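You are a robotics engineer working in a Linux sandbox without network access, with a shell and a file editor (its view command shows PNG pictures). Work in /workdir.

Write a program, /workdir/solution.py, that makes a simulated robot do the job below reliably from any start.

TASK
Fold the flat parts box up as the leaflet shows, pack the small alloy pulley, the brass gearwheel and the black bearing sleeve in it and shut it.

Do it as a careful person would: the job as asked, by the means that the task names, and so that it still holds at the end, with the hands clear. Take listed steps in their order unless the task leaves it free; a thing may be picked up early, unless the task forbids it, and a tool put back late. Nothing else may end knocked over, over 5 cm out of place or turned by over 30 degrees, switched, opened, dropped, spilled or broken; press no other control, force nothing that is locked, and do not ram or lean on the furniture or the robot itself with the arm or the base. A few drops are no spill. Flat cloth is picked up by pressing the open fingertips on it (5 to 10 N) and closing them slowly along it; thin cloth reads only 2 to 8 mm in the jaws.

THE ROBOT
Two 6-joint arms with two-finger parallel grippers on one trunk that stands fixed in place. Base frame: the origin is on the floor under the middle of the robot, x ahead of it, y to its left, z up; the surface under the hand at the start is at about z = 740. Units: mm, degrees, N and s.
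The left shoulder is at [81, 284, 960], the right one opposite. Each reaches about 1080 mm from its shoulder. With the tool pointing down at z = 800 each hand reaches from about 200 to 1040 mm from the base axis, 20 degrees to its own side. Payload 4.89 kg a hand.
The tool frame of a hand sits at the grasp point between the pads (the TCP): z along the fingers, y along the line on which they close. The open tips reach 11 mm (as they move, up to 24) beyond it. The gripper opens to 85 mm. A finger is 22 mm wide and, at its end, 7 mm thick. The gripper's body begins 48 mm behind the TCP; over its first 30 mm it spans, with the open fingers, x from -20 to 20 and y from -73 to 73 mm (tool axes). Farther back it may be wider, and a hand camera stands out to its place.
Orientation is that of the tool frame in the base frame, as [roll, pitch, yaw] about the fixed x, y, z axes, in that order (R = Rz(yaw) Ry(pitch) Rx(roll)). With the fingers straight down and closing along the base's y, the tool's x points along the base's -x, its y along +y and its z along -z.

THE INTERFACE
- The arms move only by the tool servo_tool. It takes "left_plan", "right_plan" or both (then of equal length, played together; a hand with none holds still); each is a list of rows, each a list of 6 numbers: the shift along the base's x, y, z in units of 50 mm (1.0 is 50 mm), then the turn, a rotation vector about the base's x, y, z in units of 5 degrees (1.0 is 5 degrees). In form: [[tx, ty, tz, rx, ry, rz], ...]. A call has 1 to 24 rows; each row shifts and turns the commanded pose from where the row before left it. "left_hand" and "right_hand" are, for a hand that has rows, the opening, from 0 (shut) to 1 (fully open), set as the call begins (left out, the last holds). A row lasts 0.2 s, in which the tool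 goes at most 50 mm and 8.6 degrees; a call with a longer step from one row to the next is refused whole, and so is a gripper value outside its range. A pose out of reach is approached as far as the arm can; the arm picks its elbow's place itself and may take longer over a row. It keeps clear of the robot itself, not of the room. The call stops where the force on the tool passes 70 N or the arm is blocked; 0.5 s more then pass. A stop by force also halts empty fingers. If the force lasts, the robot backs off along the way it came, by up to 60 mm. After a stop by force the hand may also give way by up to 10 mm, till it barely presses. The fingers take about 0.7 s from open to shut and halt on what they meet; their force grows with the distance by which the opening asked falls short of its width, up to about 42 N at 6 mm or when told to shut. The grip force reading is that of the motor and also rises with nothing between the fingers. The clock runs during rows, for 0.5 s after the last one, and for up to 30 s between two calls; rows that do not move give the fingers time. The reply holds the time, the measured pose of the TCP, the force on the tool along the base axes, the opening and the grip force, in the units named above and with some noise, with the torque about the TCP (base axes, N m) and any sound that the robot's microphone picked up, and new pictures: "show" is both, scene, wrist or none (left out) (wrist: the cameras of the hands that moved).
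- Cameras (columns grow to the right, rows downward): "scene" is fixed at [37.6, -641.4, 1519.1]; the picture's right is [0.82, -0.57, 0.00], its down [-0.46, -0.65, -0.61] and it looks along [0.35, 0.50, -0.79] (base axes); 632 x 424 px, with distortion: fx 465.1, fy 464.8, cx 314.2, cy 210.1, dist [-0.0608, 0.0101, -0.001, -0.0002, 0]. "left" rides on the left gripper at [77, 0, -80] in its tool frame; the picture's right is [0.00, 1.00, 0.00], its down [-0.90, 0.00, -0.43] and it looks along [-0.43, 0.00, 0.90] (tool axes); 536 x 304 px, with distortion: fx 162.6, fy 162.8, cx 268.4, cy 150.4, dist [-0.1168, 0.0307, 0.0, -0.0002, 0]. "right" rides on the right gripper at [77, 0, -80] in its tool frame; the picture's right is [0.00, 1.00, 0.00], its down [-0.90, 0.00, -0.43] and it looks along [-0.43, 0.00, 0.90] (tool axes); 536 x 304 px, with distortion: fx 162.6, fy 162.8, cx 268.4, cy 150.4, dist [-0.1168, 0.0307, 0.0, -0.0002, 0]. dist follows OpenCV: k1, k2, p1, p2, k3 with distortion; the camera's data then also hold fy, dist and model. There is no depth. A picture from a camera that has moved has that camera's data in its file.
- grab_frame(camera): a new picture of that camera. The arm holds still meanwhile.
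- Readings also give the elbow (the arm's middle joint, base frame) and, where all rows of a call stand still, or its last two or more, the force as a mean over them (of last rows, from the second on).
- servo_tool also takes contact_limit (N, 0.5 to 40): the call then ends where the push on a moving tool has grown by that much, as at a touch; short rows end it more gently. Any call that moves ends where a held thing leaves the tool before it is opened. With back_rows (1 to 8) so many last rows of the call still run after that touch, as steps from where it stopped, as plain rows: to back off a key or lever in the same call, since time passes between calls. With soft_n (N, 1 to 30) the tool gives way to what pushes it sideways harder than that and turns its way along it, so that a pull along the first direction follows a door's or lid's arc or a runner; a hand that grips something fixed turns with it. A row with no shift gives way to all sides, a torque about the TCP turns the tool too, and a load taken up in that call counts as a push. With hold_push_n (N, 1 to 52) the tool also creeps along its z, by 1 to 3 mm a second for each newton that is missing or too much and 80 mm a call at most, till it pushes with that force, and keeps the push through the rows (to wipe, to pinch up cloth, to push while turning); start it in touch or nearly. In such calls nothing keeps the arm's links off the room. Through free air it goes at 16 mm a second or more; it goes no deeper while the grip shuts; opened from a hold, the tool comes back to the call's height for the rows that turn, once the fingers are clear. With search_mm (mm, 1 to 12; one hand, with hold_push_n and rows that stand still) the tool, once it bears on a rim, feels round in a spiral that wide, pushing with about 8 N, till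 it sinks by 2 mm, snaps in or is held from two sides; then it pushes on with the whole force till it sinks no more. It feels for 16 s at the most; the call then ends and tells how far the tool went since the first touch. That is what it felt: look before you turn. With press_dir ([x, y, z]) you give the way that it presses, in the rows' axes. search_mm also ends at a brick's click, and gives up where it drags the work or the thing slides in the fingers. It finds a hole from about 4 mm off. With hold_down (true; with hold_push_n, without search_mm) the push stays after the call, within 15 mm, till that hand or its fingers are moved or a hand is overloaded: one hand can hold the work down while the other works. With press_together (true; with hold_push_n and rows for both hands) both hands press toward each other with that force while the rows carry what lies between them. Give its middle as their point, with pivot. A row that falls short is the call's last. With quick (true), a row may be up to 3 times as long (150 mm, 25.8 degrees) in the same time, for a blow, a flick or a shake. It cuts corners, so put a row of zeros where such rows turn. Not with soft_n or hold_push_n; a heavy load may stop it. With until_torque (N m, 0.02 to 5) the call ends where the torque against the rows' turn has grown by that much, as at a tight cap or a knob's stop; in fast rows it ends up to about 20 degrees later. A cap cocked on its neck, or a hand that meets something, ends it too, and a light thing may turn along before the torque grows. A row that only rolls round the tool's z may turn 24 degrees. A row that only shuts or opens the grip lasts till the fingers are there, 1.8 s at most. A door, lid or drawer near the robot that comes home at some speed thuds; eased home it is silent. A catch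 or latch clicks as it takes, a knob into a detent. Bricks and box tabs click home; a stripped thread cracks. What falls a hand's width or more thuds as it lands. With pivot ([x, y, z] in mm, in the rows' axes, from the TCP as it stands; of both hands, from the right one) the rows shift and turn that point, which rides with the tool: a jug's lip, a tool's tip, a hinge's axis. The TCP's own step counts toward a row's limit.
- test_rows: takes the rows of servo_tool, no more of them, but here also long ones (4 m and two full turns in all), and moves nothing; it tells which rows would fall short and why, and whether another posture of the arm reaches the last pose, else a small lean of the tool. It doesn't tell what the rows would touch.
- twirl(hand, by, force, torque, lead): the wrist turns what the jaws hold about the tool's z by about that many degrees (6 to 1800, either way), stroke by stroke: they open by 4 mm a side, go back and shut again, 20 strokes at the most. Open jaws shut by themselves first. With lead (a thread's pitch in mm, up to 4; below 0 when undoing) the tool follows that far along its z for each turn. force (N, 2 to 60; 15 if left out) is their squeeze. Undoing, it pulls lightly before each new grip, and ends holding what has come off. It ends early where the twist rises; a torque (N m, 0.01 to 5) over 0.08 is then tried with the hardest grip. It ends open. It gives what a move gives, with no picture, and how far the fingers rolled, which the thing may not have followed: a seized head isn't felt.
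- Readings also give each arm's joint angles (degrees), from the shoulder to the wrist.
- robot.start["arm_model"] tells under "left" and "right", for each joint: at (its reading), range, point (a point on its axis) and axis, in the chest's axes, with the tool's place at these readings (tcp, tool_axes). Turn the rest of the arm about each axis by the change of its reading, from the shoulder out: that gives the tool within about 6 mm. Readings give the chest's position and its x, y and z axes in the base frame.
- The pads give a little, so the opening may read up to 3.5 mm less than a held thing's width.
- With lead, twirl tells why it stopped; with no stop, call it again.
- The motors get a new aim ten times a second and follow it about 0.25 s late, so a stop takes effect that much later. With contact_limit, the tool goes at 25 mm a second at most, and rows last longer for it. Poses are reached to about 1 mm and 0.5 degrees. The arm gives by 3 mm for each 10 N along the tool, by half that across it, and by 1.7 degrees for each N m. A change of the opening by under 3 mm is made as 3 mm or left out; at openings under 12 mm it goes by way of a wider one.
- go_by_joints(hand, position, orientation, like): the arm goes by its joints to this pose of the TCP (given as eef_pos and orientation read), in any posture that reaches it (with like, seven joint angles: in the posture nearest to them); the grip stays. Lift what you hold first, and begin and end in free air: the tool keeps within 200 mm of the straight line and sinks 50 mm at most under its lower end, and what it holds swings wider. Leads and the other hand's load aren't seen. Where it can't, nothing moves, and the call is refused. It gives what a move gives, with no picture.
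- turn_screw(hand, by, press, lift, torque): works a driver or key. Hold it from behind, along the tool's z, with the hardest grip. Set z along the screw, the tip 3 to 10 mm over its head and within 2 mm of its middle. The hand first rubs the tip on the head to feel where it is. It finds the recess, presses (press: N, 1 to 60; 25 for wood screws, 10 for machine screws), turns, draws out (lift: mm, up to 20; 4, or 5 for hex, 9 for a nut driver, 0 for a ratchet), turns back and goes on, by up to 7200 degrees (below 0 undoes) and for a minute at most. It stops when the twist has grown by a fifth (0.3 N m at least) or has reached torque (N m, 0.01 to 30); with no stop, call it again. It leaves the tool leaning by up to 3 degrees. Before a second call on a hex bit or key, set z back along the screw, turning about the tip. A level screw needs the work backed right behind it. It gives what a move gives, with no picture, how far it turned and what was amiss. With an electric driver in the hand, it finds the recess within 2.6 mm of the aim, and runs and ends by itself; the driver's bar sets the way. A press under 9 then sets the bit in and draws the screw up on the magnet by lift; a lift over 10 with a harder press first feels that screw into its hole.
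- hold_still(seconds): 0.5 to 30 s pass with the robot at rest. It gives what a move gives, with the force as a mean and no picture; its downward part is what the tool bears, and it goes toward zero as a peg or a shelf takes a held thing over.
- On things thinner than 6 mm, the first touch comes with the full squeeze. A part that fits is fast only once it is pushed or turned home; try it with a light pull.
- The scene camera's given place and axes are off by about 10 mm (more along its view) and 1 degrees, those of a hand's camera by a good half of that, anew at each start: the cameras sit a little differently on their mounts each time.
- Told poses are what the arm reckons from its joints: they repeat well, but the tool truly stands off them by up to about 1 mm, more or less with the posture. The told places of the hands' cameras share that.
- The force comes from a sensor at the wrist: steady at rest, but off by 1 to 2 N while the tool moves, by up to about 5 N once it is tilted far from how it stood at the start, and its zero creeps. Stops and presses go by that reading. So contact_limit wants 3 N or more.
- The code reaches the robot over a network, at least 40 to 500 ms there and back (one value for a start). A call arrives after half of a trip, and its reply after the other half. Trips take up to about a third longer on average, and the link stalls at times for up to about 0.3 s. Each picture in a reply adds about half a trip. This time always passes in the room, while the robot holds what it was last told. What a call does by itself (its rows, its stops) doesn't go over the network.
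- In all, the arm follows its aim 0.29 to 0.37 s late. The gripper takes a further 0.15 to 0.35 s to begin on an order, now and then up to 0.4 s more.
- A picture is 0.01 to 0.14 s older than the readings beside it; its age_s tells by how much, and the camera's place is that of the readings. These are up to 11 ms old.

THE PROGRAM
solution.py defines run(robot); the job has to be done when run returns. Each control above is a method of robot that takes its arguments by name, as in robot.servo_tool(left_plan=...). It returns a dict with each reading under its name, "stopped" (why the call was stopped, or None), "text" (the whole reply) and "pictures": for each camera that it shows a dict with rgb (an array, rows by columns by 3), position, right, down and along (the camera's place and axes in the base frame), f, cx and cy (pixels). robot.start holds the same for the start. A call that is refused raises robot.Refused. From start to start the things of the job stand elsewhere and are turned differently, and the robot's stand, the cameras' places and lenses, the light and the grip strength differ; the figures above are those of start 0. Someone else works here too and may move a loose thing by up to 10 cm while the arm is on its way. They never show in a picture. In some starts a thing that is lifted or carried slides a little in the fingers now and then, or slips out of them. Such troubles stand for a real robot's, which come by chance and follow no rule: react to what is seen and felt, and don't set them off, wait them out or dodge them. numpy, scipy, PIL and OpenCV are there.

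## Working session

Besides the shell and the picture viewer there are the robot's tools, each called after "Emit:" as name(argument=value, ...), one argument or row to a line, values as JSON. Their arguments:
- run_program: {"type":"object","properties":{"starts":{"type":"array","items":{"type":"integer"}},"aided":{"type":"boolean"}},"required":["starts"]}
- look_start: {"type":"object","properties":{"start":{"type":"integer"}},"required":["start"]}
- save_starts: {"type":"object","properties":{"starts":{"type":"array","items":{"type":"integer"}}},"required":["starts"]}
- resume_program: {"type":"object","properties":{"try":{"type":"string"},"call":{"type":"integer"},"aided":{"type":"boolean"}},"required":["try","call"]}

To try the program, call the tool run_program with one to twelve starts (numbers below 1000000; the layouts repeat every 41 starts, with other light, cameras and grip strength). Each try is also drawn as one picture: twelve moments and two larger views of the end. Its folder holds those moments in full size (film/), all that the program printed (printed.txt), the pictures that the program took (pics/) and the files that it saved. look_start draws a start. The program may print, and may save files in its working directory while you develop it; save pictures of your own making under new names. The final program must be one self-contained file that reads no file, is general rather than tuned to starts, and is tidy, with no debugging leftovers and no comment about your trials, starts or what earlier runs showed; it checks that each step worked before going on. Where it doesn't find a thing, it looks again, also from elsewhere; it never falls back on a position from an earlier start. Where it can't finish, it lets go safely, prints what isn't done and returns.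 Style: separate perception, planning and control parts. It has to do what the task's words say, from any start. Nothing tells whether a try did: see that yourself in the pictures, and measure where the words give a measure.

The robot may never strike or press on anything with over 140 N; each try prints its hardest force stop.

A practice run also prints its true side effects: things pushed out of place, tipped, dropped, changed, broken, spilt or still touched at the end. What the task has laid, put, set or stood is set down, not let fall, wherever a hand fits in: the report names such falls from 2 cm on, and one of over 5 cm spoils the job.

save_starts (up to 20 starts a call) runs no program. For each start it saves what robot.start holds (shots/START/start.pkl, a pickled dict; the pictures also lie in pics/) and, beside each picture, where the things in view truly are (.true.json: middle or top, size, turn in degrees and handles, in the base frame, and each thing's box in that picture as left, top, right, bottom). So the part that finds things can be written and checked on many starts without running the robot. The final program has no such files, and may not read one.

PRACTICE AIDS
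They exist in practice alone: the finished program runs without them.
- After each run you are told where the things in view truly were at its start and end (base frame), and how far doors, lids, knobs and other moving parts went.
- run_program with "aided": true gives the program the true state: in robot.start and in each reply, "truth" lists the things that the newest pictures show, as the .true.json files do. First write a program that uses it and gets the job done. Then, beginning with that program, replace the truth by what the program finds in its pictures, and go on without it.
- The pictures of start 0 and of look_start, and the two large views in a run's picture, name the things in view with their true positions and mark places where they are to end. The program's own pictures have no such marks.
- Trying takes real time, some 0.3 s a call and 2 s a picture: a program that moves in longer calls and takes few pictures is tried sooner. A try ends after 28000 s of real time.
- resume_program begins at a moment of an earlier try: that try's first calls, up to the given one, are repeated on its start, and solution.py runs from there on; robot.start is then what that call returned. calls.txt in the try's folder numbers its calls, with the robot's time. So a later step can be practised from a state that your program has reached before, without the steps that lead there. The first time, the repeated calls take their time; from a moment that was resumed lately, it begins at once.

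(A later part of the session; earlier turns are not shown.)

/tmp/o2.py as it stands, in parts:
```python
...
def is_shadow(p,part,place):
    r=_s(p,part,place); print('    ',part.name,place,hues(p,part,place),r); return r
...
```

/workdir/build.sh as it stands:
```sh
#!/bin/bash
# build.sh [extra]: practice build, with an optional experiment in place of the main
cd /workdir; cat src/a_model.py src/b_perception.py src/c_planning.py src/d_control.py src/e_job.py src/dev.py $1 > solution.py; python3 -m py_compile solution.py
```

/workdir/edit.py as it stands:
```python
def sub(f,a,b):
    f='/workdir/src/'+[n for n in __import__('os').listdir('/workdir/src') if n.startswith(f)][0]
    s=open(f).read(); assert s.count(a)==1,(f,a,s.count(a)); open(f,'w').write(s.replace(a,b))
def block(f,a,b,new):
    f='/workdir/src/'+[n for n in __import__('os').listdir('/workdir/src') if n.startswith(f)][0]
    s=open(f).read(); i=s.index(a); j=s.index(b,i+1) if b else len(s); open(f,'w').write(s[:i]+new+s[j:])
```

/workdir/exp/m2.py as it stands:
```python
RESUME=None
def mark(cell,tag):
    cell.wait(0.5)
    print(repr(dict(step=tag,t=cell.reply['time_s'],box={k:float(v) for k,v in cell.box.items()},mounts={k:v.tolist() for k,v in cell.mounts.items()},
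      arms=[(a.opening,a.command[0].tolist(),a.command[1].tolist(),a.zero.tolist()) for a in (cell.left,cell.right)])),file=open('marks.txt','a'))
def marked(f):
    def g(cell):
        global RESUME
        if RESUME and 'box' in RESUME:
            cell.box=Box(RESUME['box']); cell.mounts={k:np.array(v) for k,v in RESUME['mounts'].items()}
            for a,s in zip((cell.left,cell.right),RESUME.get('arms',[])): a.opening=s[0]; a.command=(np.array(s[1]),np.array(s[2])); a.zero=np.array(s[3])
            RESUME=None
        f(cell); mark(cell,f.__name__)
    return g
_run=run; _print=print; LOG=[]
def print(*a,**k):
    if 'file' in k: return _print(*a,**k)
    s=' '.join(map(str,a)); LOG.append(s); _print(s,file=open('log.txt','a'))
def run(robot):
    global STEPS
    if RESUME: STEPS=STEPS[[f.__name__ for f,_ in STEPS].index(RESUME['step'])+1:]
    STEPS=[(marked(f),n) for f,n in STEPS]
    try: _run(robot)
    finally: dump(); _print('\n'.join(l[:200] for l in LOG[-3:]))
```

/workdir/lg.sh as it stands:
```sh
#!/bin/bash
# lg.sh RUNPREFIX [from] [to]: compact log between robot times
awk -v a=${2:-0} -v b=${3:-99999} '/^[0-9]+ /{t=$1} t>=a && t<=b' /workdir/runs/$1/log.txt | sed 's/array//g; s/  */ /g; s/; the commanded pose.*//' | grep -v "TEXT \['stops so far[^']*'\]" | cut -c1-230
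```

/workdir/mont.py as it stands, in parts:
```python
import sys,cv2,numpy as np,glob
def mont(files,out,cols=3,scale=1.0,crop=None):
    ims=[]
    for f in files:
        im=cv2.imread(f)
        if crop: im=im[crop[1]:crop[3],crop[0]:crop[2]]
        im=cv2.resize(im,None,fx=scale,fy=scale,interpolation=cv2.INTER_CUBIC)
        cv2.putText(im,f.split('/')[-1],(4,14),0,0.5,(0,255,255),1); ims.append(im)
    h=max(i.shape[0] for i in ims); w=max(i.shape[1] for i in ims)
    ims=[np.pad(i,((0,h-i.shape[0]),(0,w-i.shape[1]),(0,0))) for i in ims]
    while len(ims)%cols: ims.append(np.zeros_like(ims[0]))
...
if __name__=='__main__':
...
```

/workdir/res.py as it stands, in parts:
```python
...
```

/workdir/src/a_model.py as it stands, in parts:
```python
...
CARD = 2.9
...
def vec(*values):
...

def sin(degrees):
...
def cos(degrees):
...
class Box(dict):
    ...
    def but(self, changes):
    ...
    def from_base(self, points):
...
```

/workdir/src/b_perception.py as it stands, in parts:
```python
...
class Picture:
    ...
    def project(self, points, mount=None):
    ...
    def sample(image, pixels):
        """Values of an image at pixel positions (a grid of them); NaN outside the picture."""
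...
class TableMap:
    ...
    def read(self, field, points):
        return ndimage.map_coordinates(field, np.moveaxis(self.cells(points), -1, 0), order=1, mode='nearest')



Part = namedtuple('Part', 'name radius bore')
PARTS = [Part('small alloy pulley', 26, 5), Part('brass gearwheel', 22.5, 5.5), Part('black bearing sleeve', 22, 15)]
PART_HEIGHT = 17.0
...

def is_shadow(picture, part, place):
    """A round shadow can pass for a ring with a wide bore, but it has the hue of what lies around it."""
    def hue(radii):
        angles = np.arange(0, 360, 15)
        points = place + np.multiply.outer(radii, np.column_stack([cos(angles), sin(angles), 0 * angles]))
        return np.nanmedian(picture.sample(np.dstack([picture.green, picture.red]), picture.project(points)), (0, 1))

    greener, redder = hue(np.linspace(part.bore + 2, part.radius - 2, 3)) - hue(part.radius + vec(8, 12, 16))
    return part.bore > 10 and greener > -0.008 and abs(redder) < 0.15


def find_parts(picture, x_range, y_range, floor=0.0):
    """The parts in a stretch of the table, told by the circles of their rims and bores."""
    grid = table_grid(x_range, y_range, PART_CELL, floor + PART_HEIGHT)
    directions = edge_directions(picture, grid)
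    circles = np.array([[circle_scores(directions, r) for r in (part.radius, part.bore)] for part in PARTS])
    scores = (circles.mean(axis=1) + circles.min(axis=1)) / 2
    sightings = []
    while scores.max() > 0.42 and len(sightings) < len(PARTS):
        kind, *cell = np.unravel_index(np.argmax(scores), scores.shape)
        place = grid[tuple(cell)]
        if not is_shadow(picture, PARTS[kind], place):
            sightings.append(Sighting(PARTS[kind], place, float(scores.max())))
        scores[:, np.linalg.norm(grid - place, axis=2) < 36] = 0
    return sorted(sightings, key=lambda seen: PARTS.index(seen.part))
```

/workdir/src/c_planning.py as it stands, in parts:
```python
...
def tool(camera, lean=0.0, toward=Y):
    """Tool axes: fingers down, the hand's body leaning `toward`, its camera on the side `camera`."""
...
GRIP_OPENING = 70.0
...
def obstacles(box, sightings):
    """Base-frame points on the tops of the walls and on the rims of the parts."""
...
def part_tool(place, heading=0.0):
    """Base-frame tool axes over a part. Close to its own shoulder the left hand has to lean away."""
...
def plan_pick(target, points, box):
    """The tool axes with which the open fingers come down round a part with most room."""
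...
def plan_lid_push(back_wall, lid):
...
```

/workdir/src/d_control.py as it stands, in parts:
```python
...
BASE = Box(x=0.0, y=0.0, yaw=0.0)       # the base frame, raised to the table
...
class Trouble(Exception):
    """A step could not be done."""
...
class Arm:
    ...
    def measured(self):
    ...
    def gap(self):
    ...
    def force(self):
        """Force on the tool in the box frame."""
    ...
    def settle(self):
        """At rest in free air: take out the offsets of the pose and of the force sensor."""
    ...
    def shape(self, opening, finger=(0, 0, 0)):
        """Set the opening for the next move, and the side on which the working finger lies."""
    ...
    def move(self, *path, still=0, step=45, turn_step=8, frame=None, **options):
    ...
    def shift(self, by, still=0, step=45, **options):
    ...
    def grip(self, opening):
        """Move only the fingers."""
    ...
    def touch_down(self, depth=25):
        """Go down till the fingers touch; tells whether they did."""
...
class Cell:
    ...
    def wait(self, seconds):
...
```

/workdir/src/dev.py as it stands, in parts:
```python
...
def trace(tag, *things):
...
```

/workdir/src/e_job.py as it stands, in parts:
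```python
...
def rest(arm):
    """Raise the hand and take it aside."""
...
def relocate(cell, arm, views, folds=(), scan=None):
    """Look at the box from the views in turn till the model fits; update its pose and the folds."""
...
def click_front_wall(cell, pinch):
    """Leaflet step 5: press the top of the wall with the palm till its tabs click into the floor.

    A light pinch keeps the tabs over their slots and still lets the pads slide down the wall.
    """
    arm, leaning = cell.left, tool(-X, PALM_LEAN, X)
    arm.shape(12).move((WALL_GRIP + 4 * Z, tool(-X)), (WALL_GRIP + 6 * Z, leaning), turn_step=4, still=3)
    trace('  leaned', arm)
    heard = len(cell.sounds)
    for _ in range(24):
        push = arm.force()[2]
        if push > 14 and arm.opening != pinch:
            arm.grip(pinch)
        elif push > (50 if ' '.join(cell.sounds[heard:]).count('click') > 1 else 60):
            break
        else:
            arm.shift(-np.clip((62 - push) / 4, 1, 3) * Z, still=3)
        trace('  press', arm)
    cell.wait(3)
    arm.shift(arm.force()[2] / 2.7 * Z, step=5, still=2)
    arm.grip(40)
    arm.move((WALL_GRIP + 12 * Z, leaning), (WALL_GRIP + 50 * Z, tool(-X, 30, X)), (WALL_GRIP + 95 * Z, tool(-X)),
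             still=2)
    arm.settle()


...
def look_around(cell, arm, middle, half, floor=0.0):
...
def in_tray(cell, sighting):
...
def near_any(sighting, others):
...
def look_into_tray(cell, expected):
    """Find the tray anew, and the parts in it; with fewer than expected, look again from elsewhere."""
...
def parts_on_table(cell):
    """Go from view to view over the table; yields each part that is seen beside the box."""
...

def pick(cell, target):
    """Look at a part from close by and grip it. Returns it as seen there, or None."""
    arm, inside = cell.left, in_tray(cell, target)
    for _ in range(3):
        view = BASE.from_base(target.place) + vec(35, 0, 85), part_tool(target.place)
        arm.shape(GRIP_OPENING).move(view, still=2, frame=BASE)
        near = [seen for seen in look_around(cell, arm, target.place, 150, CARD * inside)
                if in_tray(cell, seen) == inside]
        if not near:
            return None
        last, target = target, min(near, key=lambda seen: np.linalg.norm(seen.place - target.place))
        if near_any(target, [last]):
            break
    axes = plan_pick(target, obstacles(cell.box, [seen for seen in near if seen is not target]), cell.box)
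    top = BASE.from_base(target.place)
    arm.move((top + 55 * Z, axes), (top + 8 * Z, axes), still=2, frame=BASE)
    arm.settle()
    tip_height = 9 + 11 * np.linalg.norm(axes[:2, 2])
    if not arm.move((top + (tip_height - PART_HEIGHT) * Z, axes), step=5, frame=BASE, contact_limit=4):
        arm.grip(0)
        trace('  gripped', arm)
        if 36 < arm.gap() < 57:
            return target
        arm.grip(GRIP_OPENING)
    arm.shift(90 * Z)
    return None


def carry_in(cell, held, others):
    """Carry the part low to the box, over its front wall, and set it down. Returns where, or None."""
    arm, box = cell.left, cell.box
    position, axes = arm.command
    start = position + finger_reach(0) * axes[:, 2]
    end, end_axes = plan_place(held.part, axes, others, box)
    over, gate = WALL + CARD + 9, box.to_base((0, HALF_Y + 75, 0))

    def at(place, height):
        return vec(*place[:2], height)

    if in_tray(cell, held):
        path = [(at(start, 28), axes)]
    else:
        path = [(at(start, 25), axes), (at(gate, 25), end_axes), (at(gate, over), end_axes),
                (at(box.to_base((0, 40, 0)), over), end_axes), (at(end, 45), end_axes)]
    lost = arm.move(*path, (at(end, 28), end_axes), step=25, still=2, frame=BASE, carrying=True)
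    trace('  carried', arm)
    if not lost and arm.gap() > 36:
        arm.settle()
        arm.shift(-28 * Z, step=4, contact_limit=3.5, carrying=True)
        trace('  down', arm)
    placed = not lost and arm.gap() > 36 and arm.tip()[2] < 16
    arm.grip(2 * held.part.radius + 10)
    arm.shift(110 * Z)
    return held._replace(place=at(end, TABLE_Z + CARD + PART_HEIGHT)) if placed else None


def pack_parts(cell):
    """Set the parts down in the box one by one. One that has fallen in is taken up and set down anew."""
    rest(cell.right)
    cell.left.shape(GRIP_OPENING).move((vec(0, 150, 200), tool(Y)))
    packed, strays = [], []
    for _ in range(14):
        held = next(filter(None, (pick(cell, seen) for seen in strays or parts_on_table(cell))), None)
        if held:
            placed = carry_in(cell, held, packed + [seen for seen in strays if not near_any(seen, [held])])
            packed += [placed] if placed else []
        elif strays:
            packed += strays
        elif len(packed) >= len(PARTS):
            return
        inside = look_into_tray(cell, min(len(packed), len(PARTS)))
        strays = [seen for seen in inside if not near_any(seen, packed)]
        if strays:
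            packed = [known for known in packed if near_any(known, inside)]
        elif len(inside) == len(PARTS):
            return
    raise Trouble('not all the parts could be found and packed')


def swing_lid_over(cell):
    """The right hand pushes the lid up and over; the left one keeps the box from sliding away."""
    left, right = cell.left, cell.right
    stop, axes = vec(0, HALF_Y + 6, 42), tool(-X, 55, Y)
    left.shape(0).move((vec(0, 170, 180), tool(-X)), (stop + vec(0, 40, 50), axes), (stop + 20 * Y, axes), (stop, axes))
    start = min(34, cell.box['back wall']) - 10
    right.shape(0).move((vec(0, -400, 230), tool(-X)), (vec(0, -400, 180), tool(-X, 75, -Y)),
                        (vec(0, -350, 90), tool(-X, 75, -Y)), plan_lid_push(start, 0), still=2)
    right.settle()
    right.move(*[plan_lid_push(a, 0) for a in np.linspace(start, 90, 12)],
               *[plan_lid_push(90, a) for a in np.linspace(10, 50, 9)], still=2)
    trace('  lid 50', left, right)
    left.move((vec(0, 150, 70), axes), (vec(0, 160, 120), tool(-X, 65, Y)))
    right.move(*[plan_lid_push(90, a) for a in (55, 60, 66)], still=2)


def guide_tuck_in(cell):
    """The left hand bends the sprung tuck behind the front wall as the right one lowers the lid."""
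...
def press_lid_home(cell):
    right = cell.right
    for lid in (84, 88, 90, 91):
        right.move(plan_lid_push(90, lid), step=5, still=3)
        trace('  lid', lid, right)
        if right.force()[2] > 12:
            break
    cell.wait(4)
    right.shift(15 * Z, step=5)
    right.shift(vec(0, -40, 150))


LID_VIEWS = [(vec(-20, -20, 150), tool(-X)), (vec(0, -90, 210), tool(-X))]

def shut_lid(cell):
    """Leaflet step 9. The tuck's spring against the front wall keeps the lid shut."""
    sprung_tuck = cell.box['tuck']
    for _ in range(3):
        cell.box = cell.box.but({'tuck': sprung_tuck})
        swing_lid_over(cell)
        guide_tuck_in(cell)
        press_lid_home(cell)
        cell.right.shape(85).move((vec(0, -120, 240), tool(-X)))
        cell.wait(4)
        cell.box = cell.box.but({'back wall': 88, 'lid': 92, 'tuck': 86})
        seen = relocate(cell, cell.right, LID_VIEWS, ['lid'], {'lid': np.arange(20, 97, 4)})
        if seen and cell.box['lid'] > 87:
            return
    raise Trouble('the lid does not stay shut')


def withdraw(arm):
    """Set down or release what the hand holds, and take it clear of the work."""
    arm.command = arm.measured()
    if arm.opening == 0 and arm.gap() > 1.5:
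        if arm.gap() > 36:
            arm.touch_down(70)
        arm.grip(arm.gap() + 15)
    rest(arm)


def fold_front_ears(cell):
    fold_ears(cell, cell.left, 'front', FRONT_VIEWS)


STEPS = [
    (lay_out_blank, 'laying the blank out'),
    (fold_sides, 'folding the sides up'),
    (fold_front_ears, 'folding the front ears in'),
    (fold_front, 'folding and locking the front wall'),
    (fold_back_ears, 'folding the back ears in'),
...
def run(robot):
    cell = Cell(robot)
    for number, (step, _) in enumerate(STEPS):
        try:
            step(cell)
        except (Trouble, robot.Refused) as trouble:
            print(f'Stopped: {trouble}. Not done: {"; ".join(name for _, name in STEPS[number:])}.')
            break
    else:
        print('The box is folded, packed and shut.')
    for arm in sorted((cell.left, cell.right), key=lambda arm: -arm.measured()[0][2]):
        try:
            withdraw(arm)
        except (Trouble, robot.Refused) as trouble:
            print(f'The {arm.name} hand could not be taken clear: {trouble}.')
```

```bash
cd /workdir && python3 - <<'E'
from edit import *
block('b_','def is_shadow','def find_parts','''def is_shadow(picture, part, place, on_card):
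    """A round shadow can pass for the grey sleeve, but it keeps the table's hue and deepens the card's."""
    def hue(radii):
        angles = np.arange(0, 360, 15)
        points = place + np.multiply.outer(radii, np.column_stack([cos(angles), sin(angles), 0 * angles]))
        return np.nanmedian(picture.sample(np.dstack([picture.green, picture.red]), picture.project(points)), (0, 1))

    greener, redder = hue(np.linspace(part.bore + 2, part.radius - 2, 3)) - hue(part.radius + vec(8, 12, 16))
    return part.bore > 10 and (redder > 0.15 if on_card else greener > -0.008 and abs(redder) < 0.15)


''')
sub('b_','is_shadow(picture, PARTS[kind], place):','is_shadow(picture, PARTS[kind], place, floor > 0):')
sub('b_',"mode='nearest')\n\n\n\nPart","mode='nearest')\n\n\nPart")
sub('d_','''            row = re.search(r'row (\\d+)', stop)
''','''            # Where it keeps doing so, the pinch is eased.
            for arm in paths:
                if restarts > 1 and arm.name + ' hand' in stop:
                    arm.opening = max(arm.opening, arm.gap()) + 3
            row = re.search(r'row (\\d+)', stop)
''')
sub('e_','''    heard = len(cell.sounds)
    for _ in range(24):
        push = arm.force()[2]
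        if push > 14 and arm.opening != pinch:
            arm.grip(pinch)
''','''    heard, pinched = len(cell.sounds), False
    for _ in range(24):
        push = arm.force()[2]
        if push > 14 and not pinched:
            arm.grip(pinch)
            pinched = True
''')
block('e_','def pick(','def carry_in','''def pick(cell, target, packed):
    """Look at a part from close by and grip it. Returns it as seen there, or None."""
    arm, inside = cell.left, in_tray(cell, target)
    for _ in range(3):
        view = BASE.from_base(target.place) + vec(35, 0, 85), part_tool(target.place)
        arm.shape(GRIP_OPENING).move(view, still=2, frame=BASE)
        near = [seen for seen in look_around(cell, arm, target.place, 150, CARD * inside)
                if in_tray(cell, seen) == inside and not near_any(seen, packed)]
        if not near:
            return None
        last, target = target, min(near, key=lambda seen: np.linalg.norm(seen.place - target.place))
        if near_any(target, [last]):
            break
    axes = plan_pick(target, obstacles(cell.box, packed + [seen for seen in near if seen is not target]), cell.box)
    top = BASE.from_base(target.place)
    arm.move((top + 55 * Z, axes), (top + 8 * Z, axes), still=2, frame=BASE)
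    arm.settle()
    tip_height = 9 + 11 * np.linalg.norm(axes[:2, 2])
    if not arm.move((top + (tip_height - PART_HEIGHT) * Z, axes), step=5, frame=BASE, contact_limit=4):
        arm.grip(0)
        trace('  gripped', arm)
        if 36 < arm.gap() < 57:
            return target
        arm.grip(GRIP_OPENING)
    arm.shift(90 * Z)
    return None


''')
block('e_','def pack_parts','def swing_lid_over','''def pack_parts(cell):
    """Set the parts down in the box one by one. One that has slipped and fallen in is set down anew."""
    rest(cell.right)
    cell.left.shape(GRIP_OPENING).move((vec(0, 150, 200), tool(Y)))
    packed, strays, fallen = [], [], []
    for _ in range(12):
        held = next(filter(None, (pick(cell, seen, packed) for seen in fallen or parts_on_table(cell))), None)
        placed = held and carry_in(cell, held, packed + [seen for seen in strays if not near_any(seen, [held])])
        if not held and not fallen and len(packed + strays) >= len(PARTS):
            return
        packed += [placed] if placed else []
        slipped = bool(held and not placed)
        inside = look_into_tray(cell, min(len(packed) + slipped, len(PARTS)))
        strays = [seen for seen in inside if not near_any(seen, packed)]
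        fallen = strays if slipped else []
        if len(packed) >= len(PARTS) and len(inside) >= len(PARTS) and not fallen:
            return
    raise Trouble('not all the parts could be found and packed')


''')
sub('e_',"LID_VIEWS = [(vec(-20, -20, 150), tool(-X)), (vec(0, -90, 210), tool(-X))]","# Seen low from behind, a lid that stands ajar shows over the front wall.\nLID_VIEWS = [(vec(0, -200, 130), tool(-Y, 25, -Y)), (vec(0, -210, 170), tool(-Y, 15, -Y))]")
sub('e_',"cell.right.shape(85).move((vec(0, -120, 240), tool(-X)))","cell.right.move((vec(0, -210, 230), tool(-Y, 15, -Y)))")
block('e_','def withdraw','def fold_front_ears','''def release(arm):
    """Set down or let go of what the hand holds, and lift it off the work."""
    arm.command = arm.measured()
    if arm.opening < 13 and arm.gap() > 1.5:
        if arm.gap() > 36:
            arm.touch_down(70)
        arm.grip(arm.gap() + 15)
    arm.shift(60 * Z)


''')
block('e_','    for arm in sorted((cell.left',None,'''    for action in (release, rest):
        for arm in sorted((cell.left, cell.right), key=lambda arm: -arm.measured()[0][2]):
            try:
                action(arm)
            except (Trouble, robot.Refused) as trouble:
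                print(f'The {arm.name} hand could not be taken clear: {trouble}.')
''')
E
cat > exp/x_lid.py <<'E'
_tops=[80,84,86,88,91]
def shut_lid(cell):
    sprung=cell.box['tuck']; b0=cell.box
    swing_lid_over(cell); guide_tuck_in(cell)
    for top in _tops:
        right=cell.right
        if top!=80: right.move((plan_lid_push(90,78)[0]+60*Z,plan_lid_push(90,78)[1]))
        right.move(plan_lid_push(90, top), step=5, still=3)
        cell.wait(2); right.shift(15 * Z, step=5); right.shift(vec(0, -40, 150))
        right.move((vec(0, -210, 230), tool(-Y, 15, -Y)))
        for v in LID_VIEWS:
            cell.box = b0.but({'back wall': 88, 'lid': 92, 'tuck': 86})
            relocate(cell, cell.right, [v], ['lid'], {'lid': np.arange(20, 97, 4)})
        cell.box=b0
        right.move((vec(0, -210, 230), tool(-Y, 15, -Y)))
STEPS[-1]=(shut_lid,'x')
E
python3 res.py 065_start38 pack_parts exp/x_lid.py
```

```text
065_start38 ['340', '734.7', 's', 'hold_still']
```

Emit:
resume_program(
  try="065_start38",
  call=340,
  aided=true,
)

```text
start 38: the program ran to its end; ended at 873 s after 68 calls; force stops 0; side effects: none; picture: runs/066_start38/film.png
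truly, at the start (base frame, mm): flat parts box middle [371.0, -240.0, 741.0], turned 170.0 degrees; small alloy pulley middle [576.0, 106.0, 748.0], turned -147.0 degrees; flat parts box inside top [371.0, -241.0, 743.0], turned 170.0 degrees; brass gearwheel middle [335.0, 79.0, 748.0], turned 53.0 degrees; black bearing sleeve middle [426.0, 40.0, 748.0], turned 110.0 degrees; leaflet middle [750.0, -277.0, 873.0], turned -106.0 degrees; flat parts box left back ear middle [468.0, -371.0, 741.0], turned to 0.0 degrees (shut 90.0, open 0.0); flat parts box left side middle [487.0, -260.0, 741.0], turned to 0.0 degrees (shut 90.0, open 0.0); flat parts box left lid wing middle [439.0, -479.0, 741.0], turned to 0.0 degrees (shut 90.0, open 0.0); flat parts box left front ear middle [506.0, -149.0, 741.0], turned to -0.0 degrees (shut 90.0, open 0.0); flat parts box back wall middle [352.0, -351.0, 741.0], turned to -0.0 degrees (shut 90.0, open 0.0); flat parts box lid middle [333.0, -458.0, 741.0], turned to 0.0 degrees (shut 90.0, open 0.0); flat parts box front wall middle [390.0, -128.0, 741.0], turned to -0.0 degrees (shut 90.0, open 0.0); flat parts box wall top middle [395.0, -98.0, 741.0], turned to -0.0 degrees (shut 90.0, open 0.0); flat parts box inner wall middle [400.0, -70.0, 741.0], turned to -0.0 degrees (shut 90.0, open 0.0); flat parts box lid flap middle [316.0, -560.0, 741.0], turned to 0.0 degrees (shut 90.0, open 0.0)
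truly, at the end (base frame, mm): flat parts box middle [423.0, -281.0, 741.0], turned -176.0 degrees; small alloy pulley middle [462.0, -293.0, 751.0], turned -137.0 degrees; flat parts box inside top [424.0, -283.0, 743.0], turned -176.0 degrees; brass gearwheel middle [385.0, -299.0, 751.0], turned 53.0 degrees; black bearing sleeve middle [422.0, -253.0, 751.0], turned 19.0 degrees; flat parts box left back ear middle [491.0, -361.0, 768.0], turned to 89.6 degrees (shut 90.0, open 0.0); flat parts box back wall middle [429.0, -369.0, 768.0], turned to 87.8 degrees (shut 90.0, open 0.0); flat parts box right back ear middle [367.0, -369.0, 768.0], turned to 89.6 degrees (shut 90.0, open 0.0); flat parts box lid middle [424.0, -289.0, 791.0], turned to 94.4 degrees (shut 90.0, open 0.0); flat parts box left lid wing middle [509.0, -280.0, 771.0], turned to 95.5 degrees (shut 90.0, open 0.0); flat parts box left side middle [515.0, -276.0, 768.0], turned to 89.6 degrees (shut 90.0, open 0.0); flat parts box right lid wing middle [339.0, -291.0, 771.0], turned to 96.0 degrees (shut 90.0, open 0.0); leaflet middle [750.0, -277.0, 873.0], turned -106.0 degrees; flat parts box right side middle [332.0, -287.0, 768.0], turned to 89.6 degrees (shut 90.0, open 0.0)
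truly, parts that move: flat parts box left back ear turns from 90 (shut) to 0 (open) degrees: 0 at the start, -68 to 152.3 on the way, 89.6 at the end; flat parts box left side turns from 90 (shut) to 0 (open) degrees: 0 at the start, 0 to 157.8 on the way, 89.6 at the end; flat parts box left lid wing turns from 90 (shut) to 0 (open) degrees: 0 at the start, -0.1 to 163.6 on the way, 95.5 at the end; flat parts box left front ear turns from 90 (shut) to 0 (open) degrees: -0 at the start, -68.1 to 142.8 on the way, 89.6 at the end; flat parts box back wall turns from 90 (shut) to 0 (open) degrees: -0 at the start, -0 to 90.5 on the way, 87.8 at the end; flat parts box lid turns from 90 (shut) to 0 (open) degrees: 0 at the start, -1.2 to 94.4 on the way, 94.4 at the end; flat parts box front wall turns from 90 (shut) to 0 (open) degrees: -0 at the start, -0.1 to 90.6 on the way, 89.5 at the end; flat parts box wall top turns from 90 (shut) to 0 (open) degrees: -0 at the start, -0.4 to 90.6 on the way, 85.1 at the end
862 look x=423.7 y=-282.3 yaw=3.8 agree 0.96 n 159 
      TRUE bw=88 fw=90 iw=94 lbe=90 lfe=90 llw=96 lid=94 lf=85 rbe=90 rfe=90 wt=85 @423,-281,4
The box is folded, packed and shut.
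```

```bash
cd /workdir && ./lg.sh 066_start38 760 | cut -c1-170; python3 mont.py 2 1.3 $(ls runs/066_start38/pics/*right.png | tail -10 | awk 'NR%2==1' | head -4)
```

```text
774 look x=423.0 y=-282.4 yaw=4.2 lid=80.7 agree 0.99 n 222 
 TRUE bw=87 fw=90 iw=94 lbe=89 lfe=90 llw=96 lid=84 lf=92 rbe=89 rlw=96 wt=85 @423,-281,4
776 look x=423.4 y=-281.9 yaw=4.1 lid=79.8 agree 0.95 n 181 
 TRUE bw=87 fw=90 iw=94 lbe=89 lfe=90 llw=96 lid=84 lf=92 rbe=89 rfe=90 wt=85 @423,-281,4
795 look x=422.9 y=-282.0 yaw=4.1 agree 0.97 n 179 
 TRUE bw=87 fw=90 iw=94 lbe=89 lfe=90 llw=96 lid=87 lf=91 rbe=89 rlw=96 wt=85 @423,-281,4
797 look x=423.4 y=-282.3 yaw=4.1 agree 0.99 n 166 
 TRUE bw=87 fw=90 iw=94 lbe=89 lfe=90 llw=96 lid=87 lf=91 rbe=89 rfe=90 wt=85 @423,-281,4
816 look x=423.2 y=-282.0 yaw=4.0 agree 0.98 n 189 
 TRUE bw=87 fw=90 iw=94 lbe=89 lfe=90 llw=96 lid=89 lf=90 rbe=89 rlw=96 wt=85 @423,-281,4
818 look x=423.3 y=-282.1 yaw=4.0 agree 0.96 n 161 
 TRUE bw=87 fw=90 iw=94 lbe=89 lfe=90 llw=96 lid=89 lf=90 rbe=89 rfe=90 wt=85 @423,-281,4
838 look x=423.0 y=-281.6 yaw=4.0 agree 0.99 n 192 
 TRUE bw=88 fw=90 iw=94 lbe=90 lfe=90 llw=96 lid=91 lf=88 rbe=90 rlw=96 wt=85 @423,-281,4
840 look x=423.6 y=-282.5 yaw=3.9 agree 0.99 n 166 
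 TRUE bw=88 fw=90 iw=94 lbe=90 lfe=90 llw=96 lid=91 lf=88 rbe=90 rfe=90 wt=85 @423,-281,4
860 look x=422.6 y=-282.2 yaw=4.6 agree 0.95 n 177 
 TRUE bw=88 fw=90 iw=94 lbe=90 lfe=90 llw=96 lid=94 lf=85 rbe=90 rlw=96 wt=85 @423,-281,4
862 look x=423.7 y=-282.3 yaw=3.8 agree 0.96 n 159 
 TRUE bw=88 fw=90 iw=94 lbe=90 lfe=90 llw=96 lid=94 lf=85 rbe=90 rfe=90 wt=85 @423,-281,4
The box is folded, packed and shut.
```

View /workdir/v/m.png

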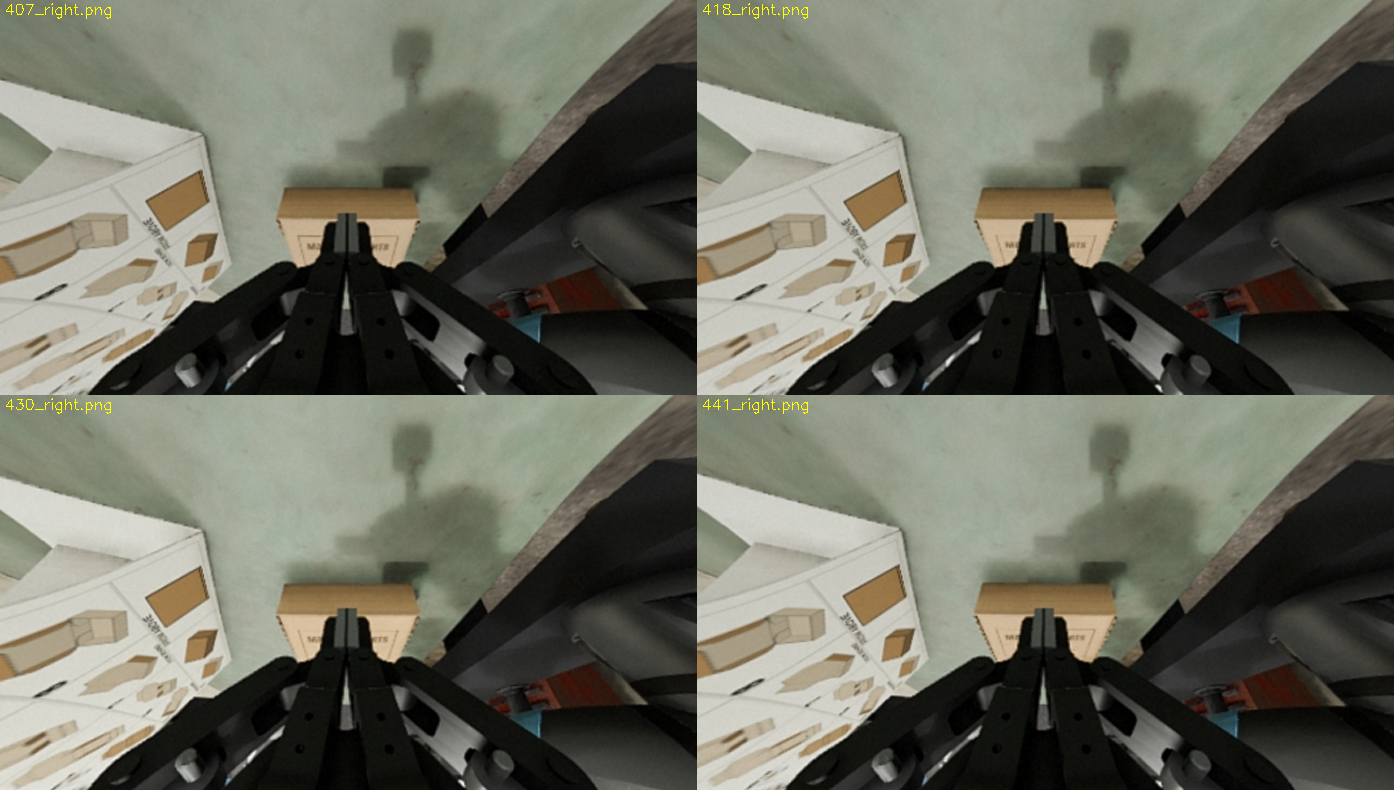

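```bash
cd /workdir && python3 - <<'E'
from edit import *
sub('e_',"cell.right.move((vec(0, -210, 230), tool(-Y, 15, -Y)))","cell.right.shape(85).move((vec(0, -210, 230), tool(-Y, 15, -Y)))")
sub('e_',"LID_VIEWS = [(vec(0, -200, 130), tool(-Y, 25, -Y)), (vec(0, -210, 170), tool(-Y, 15, -Y))]","LID_VIEWS = [(vec(0, -180, 130), tool(-Y, 35, -Y)), (vec(0, -200, 170), tool(-Y, 25, -Y))]")
E
sed -i 's/right.move((vec(0, -210, 230)/right.shape(85).move((vec(0, -210, 230)/; s/right=cell.right$/right=cell.right.shape(0)/' exp/x_lid.py; python3 res.py 065_start38 pack_parts exp/x_lid.py
```

```text
065_start38 ['340', '734.7', 's', 'hold_still']
```

Emit:
resume_program(
  try="065_start38",
  call=340,
  aided=true,
)

```text
start 38: the program ran to its end; ended at 873 s after 68 calls; force stops 0; side effects: none; picture: runs/067_start38/film.png
truly, at the start (base frame, mm): flat parts box middle [371.0, -240.0, 741.0], turned 170.0 degrees; small alloy pulley middle [576.0, 106.0, 748.0], turned -147.0 degrees; flat parts box inside top [371.0, -241.0, 743.0], turned 170.0 degrees; brass gearwheel middle [335.0, 79.0, 748.0], turned 53.0 degrees; black bearing sleeve middle [426.0, 40.0, 748.0], turned 110.0 degrees; leaflet middle [750.0, -277.0, 873.0], turned -106.0 degrees; flat parts box left back ear middle [468.0, -371.0, 741.0], turned to 0.0 degrees (shut 90.0, open 0.0); flat parts box left side middle [487.0, -260.0, 741.0], turned to 0.0 degrees (shut 90.0, open 0.0); flat parts box left lid wing middle [439.0, -479.0, 741.0], turned to 0.0 degrees (shut 90.0, open 0.0); flat parts box left front ear middle [506.0, -149.0, 741.0], turned to -0.0 degrees (shut 90.0, open 0.0); flat parts box back wall middle [352.0, -351.0, 741.0], turned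 to -0.0 degrees (shut 90.0, open 0.0); flat parts box lid middle [333.0, -458.0, 741.0], turned to 0.0 degrees (shut 90.0, open 0.0); flat parts box front wall middle [390.0, -128.0, 741.0], turned to -0.0 degrees (shut 90.0, open 0.0); flat parts box wall top middle [395.0, -98.0, 741.0], turned to -0.0 degrees (shut 90.0, open 0.0); flat parts box inner wall middle [400.0, -70.0, 741.0], turned to -0.0 degrees (shut 90.0, open 0.0); flat parts box lid flap middle [316.0, -560.0, 741.0], turned to 0.0 degrees (shut 90.0, open 0.0)
truly, at the end (base frame, mm): flat parts box middle [423.0, -282.0, 741.0], turned -176.0 degrees; small alloy pulley middle [462.0, -293.0, 751.0], turned -137.0 degrees; flat parts box inside top [424.0, -283.0, 743.0], turned -176.0 degrees; brass gearwheel middle [385.0, -299.0, 751.0], turned 53.0 degrees; black bearing sleeve middle [422.0, -253.0, 751.0], turned 19.0 degrees; flat parts box left back ear middle [491.0, -361.0, 768.0], turned to 89.6 degrees (shut 90.0, open 0.0); flat parts box back wall middle [429.0, -369.0, 768.0], turned to 87.8 degrees (shut 90.0, open 0.0); flat parts box right back ear middle [367.0, -369.0, 768.0], turned to 89.6 degrees (shut 90.0, open 0.0); flat parts box lid middle [424.0, -289.0, 791.0], turned to 94.5 degrees (shut 90.0, open 0.0); flat parts box left lid wing middle [509.0, -280.0, 771.0], turned to 95.4 degrees (shut 90.0, open 0.0); flat parts box left side middle [515.0, -276.0, 768.0], turned to 89.7 degrees (shut 90.0, open 0.0); flat parts box right lid wing middle [339.0, -292.0, 771.0], turned to 95.9 degrees (shut 90.0, open 0.0); leaflet middle [750.0, -277.0, 873.0], turned -106.0 degrees; flat parts box right side middle [332.0, -287.0, 768.0], turned to 89.7 degrees (shut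 90.0, open 0.0)
truly, parts that move: flat parts box left back ear turns from 90 (shut) to 0 (open) degrees: 0 at the start, 0 to 90 on the way, 89.6 at the end; flat parts box left side turns from 90 (shut) to 0 (open) degrees: 0 at the start, 0 to 89.7 on the way, 89.7 at the end; flat parts box left lid wing turns from 90 (shut) to 0 (open) degrees: 0 at the start, 0 to 96 on the way, 95.4 at the end; flat parts box left front ear turns from 90 (shut) to 0 (open) degrees: -0 at the start, -0 to -0 on the way, -0 at the end; flat parts box back wall turns from 90 (shut) to 0 (open) degrees: -0 at the start, -0 to 90.5 on the way, 87.8 at the end; flat parts box lid turns from 90 (shut) to 0 (open) degrees: 0 at the start, -0.6 to 94.5 on the way, 94.5 at the end; flat parts box front wall turns from 90 (shut) to 0 (open) degrees: -0 at the start, -0 to 89.5 on the way, 89.5 at the end; flat parts box wall top turns from 90 (shut) to 0 (open) degrees: -0 at the start, -0 to 85.1 on the way, 85 at the end
862 look x=423.8 y=-281.7 yaw=3.6 agree 0.97 n 300 
      TRUE bw=88 fw=90 iw=94 lbe=90 llw=95 ls=90 lid=94 lf=85 rbe=90 rlw=96 wt=85 @423,-282,4
The box is folded, packed and shut.
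```

```bash
cd /workdir && ./lg.sh 067_start38 760 | cut -c1-170; python3 mont.py 2 1.3 $(ls runs/067_start38/pics/*right.png | tail -10 | awk 'NR%2==1' | sed -n '1p;2p;3p;5p')
```

```text
774 look x=422.9 y=-282.0 yaw=3.8 lid=82.4 agree 0.99 n 317 
 TRUE bw=87 fw=90 lbe=89 llw=95 ls=89 lid=84 lf=92 rbe=89 rlw=96 rs=89 wt=85 @423,-282,4
775 look x=423.4 y=-282.3 yaw=3.7 lid=82.6 agree 0.98 n 324 
 TRUE bw=87 fw=90 iw=94 lbe=89 llw=95 ls=89 lid=84 lf=92 rbe=89 rlw=96 wt=85 @423,-282,4
795 look x=423.2 y=-281.7 yaw=3.9 lid=86.7 agree 0.98 n 341 
 TRUE bw=87 fw=90 lbe=89 llw=95 ls=89 lid=88 lf=91 rbe=89 rlw=96 rs=89 wt=85 @423,-282,4
797 look x=423.5 y=-282.4 yaw=3.7 lid=86.8 agree 0.99 n 325 
 TRUE bw=87 fw=90 iw=94 lbe=89 llw=95 ls=89 lid=88 lf=91 rbe=89 rlw=96 wt=85 @423,-282,4
817 look x=423.2 y=-281.5 yaw=3.8 agree 0.64 n 198 
 TRUE bw=87 fw=90 lbe=89 llw=95 ls=89 lid=90 lf=90 rbe=89 rlw=96 rs=89 wt=85 @423,-282,4
818 look x=423.3 y=-281.1 yaw=3.3 agree 0.90 n 257 
 TRUE bw=87 fw=90 iw=94 lbe=89 llw=95 ls=89 lid=90 lf=90 rbe=89 rlw=96 wt=85 @423,-282,4
838 look x=422.9 y=-281.1 yaw=3.7 agree 0.99 n 315 
 TRUE bw=88 fw=90 lbe=90 llw=95 ls=89 lid=92 lf=88 rbe=90 rlw=96 rs=89 wt=85 @423,-282,4
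840 look x=423.5 y=-282.1 yaw=3.8 agree 0.99 n 275 
 TRUE bw=88 fw=90 iw=94 lbe=90 llw=95 ls=89 lid=92 lf=88 rbe=90 rlw=96 wt=85 @423,-282,4
860 look x=422.8 y=-281.4 yaw=3.7 agree 0.98 n 308 
 TRUE bw=88 fw=90 iw=94 lbe=90 llw=95 ls=90 lid=94 rbe=90 rlw=96 rs=90 wt=85 @423,-282,4
862 look x=423.8 y=-281.7 yaw=3.6 agree 0.97 n 300 
 TRUE bw=88 fw=90 iw=94 lbe=90 llw=95 ls=90 lid=94 lf=85 rbe=90 rlw=96 wt=85 @423,-282,4
The box is folded, packed and shut.
```

View /workdir/v/m.png

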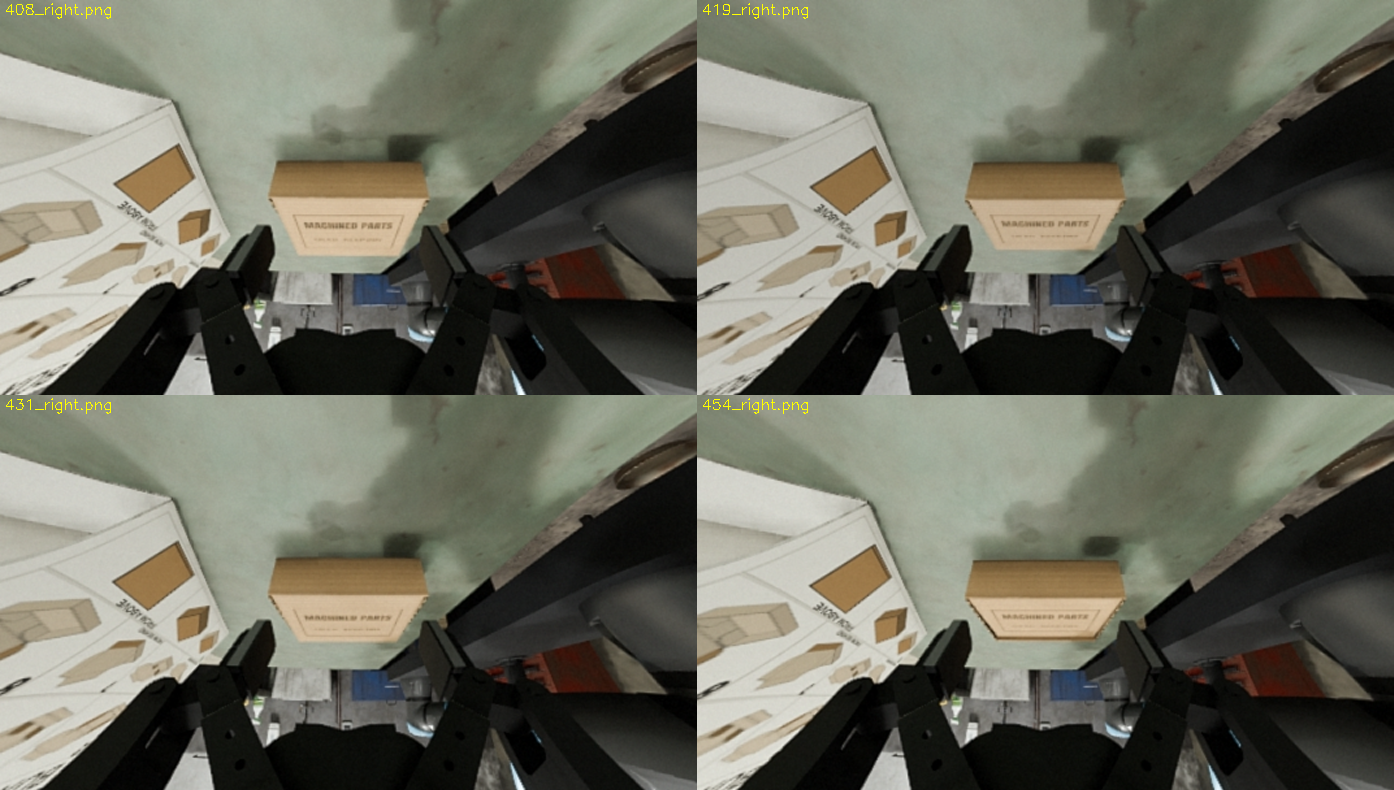

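```bash
cd /workdir && python3 - <<'E'
from edit import *
sub('e_',"for lid in (84, 88, 90, 91):","for lid in (84, 87, 88.7):")
E
cp -r src bak/src_068; ./build.sh exp/m2.py
```

```text
(no output)
```

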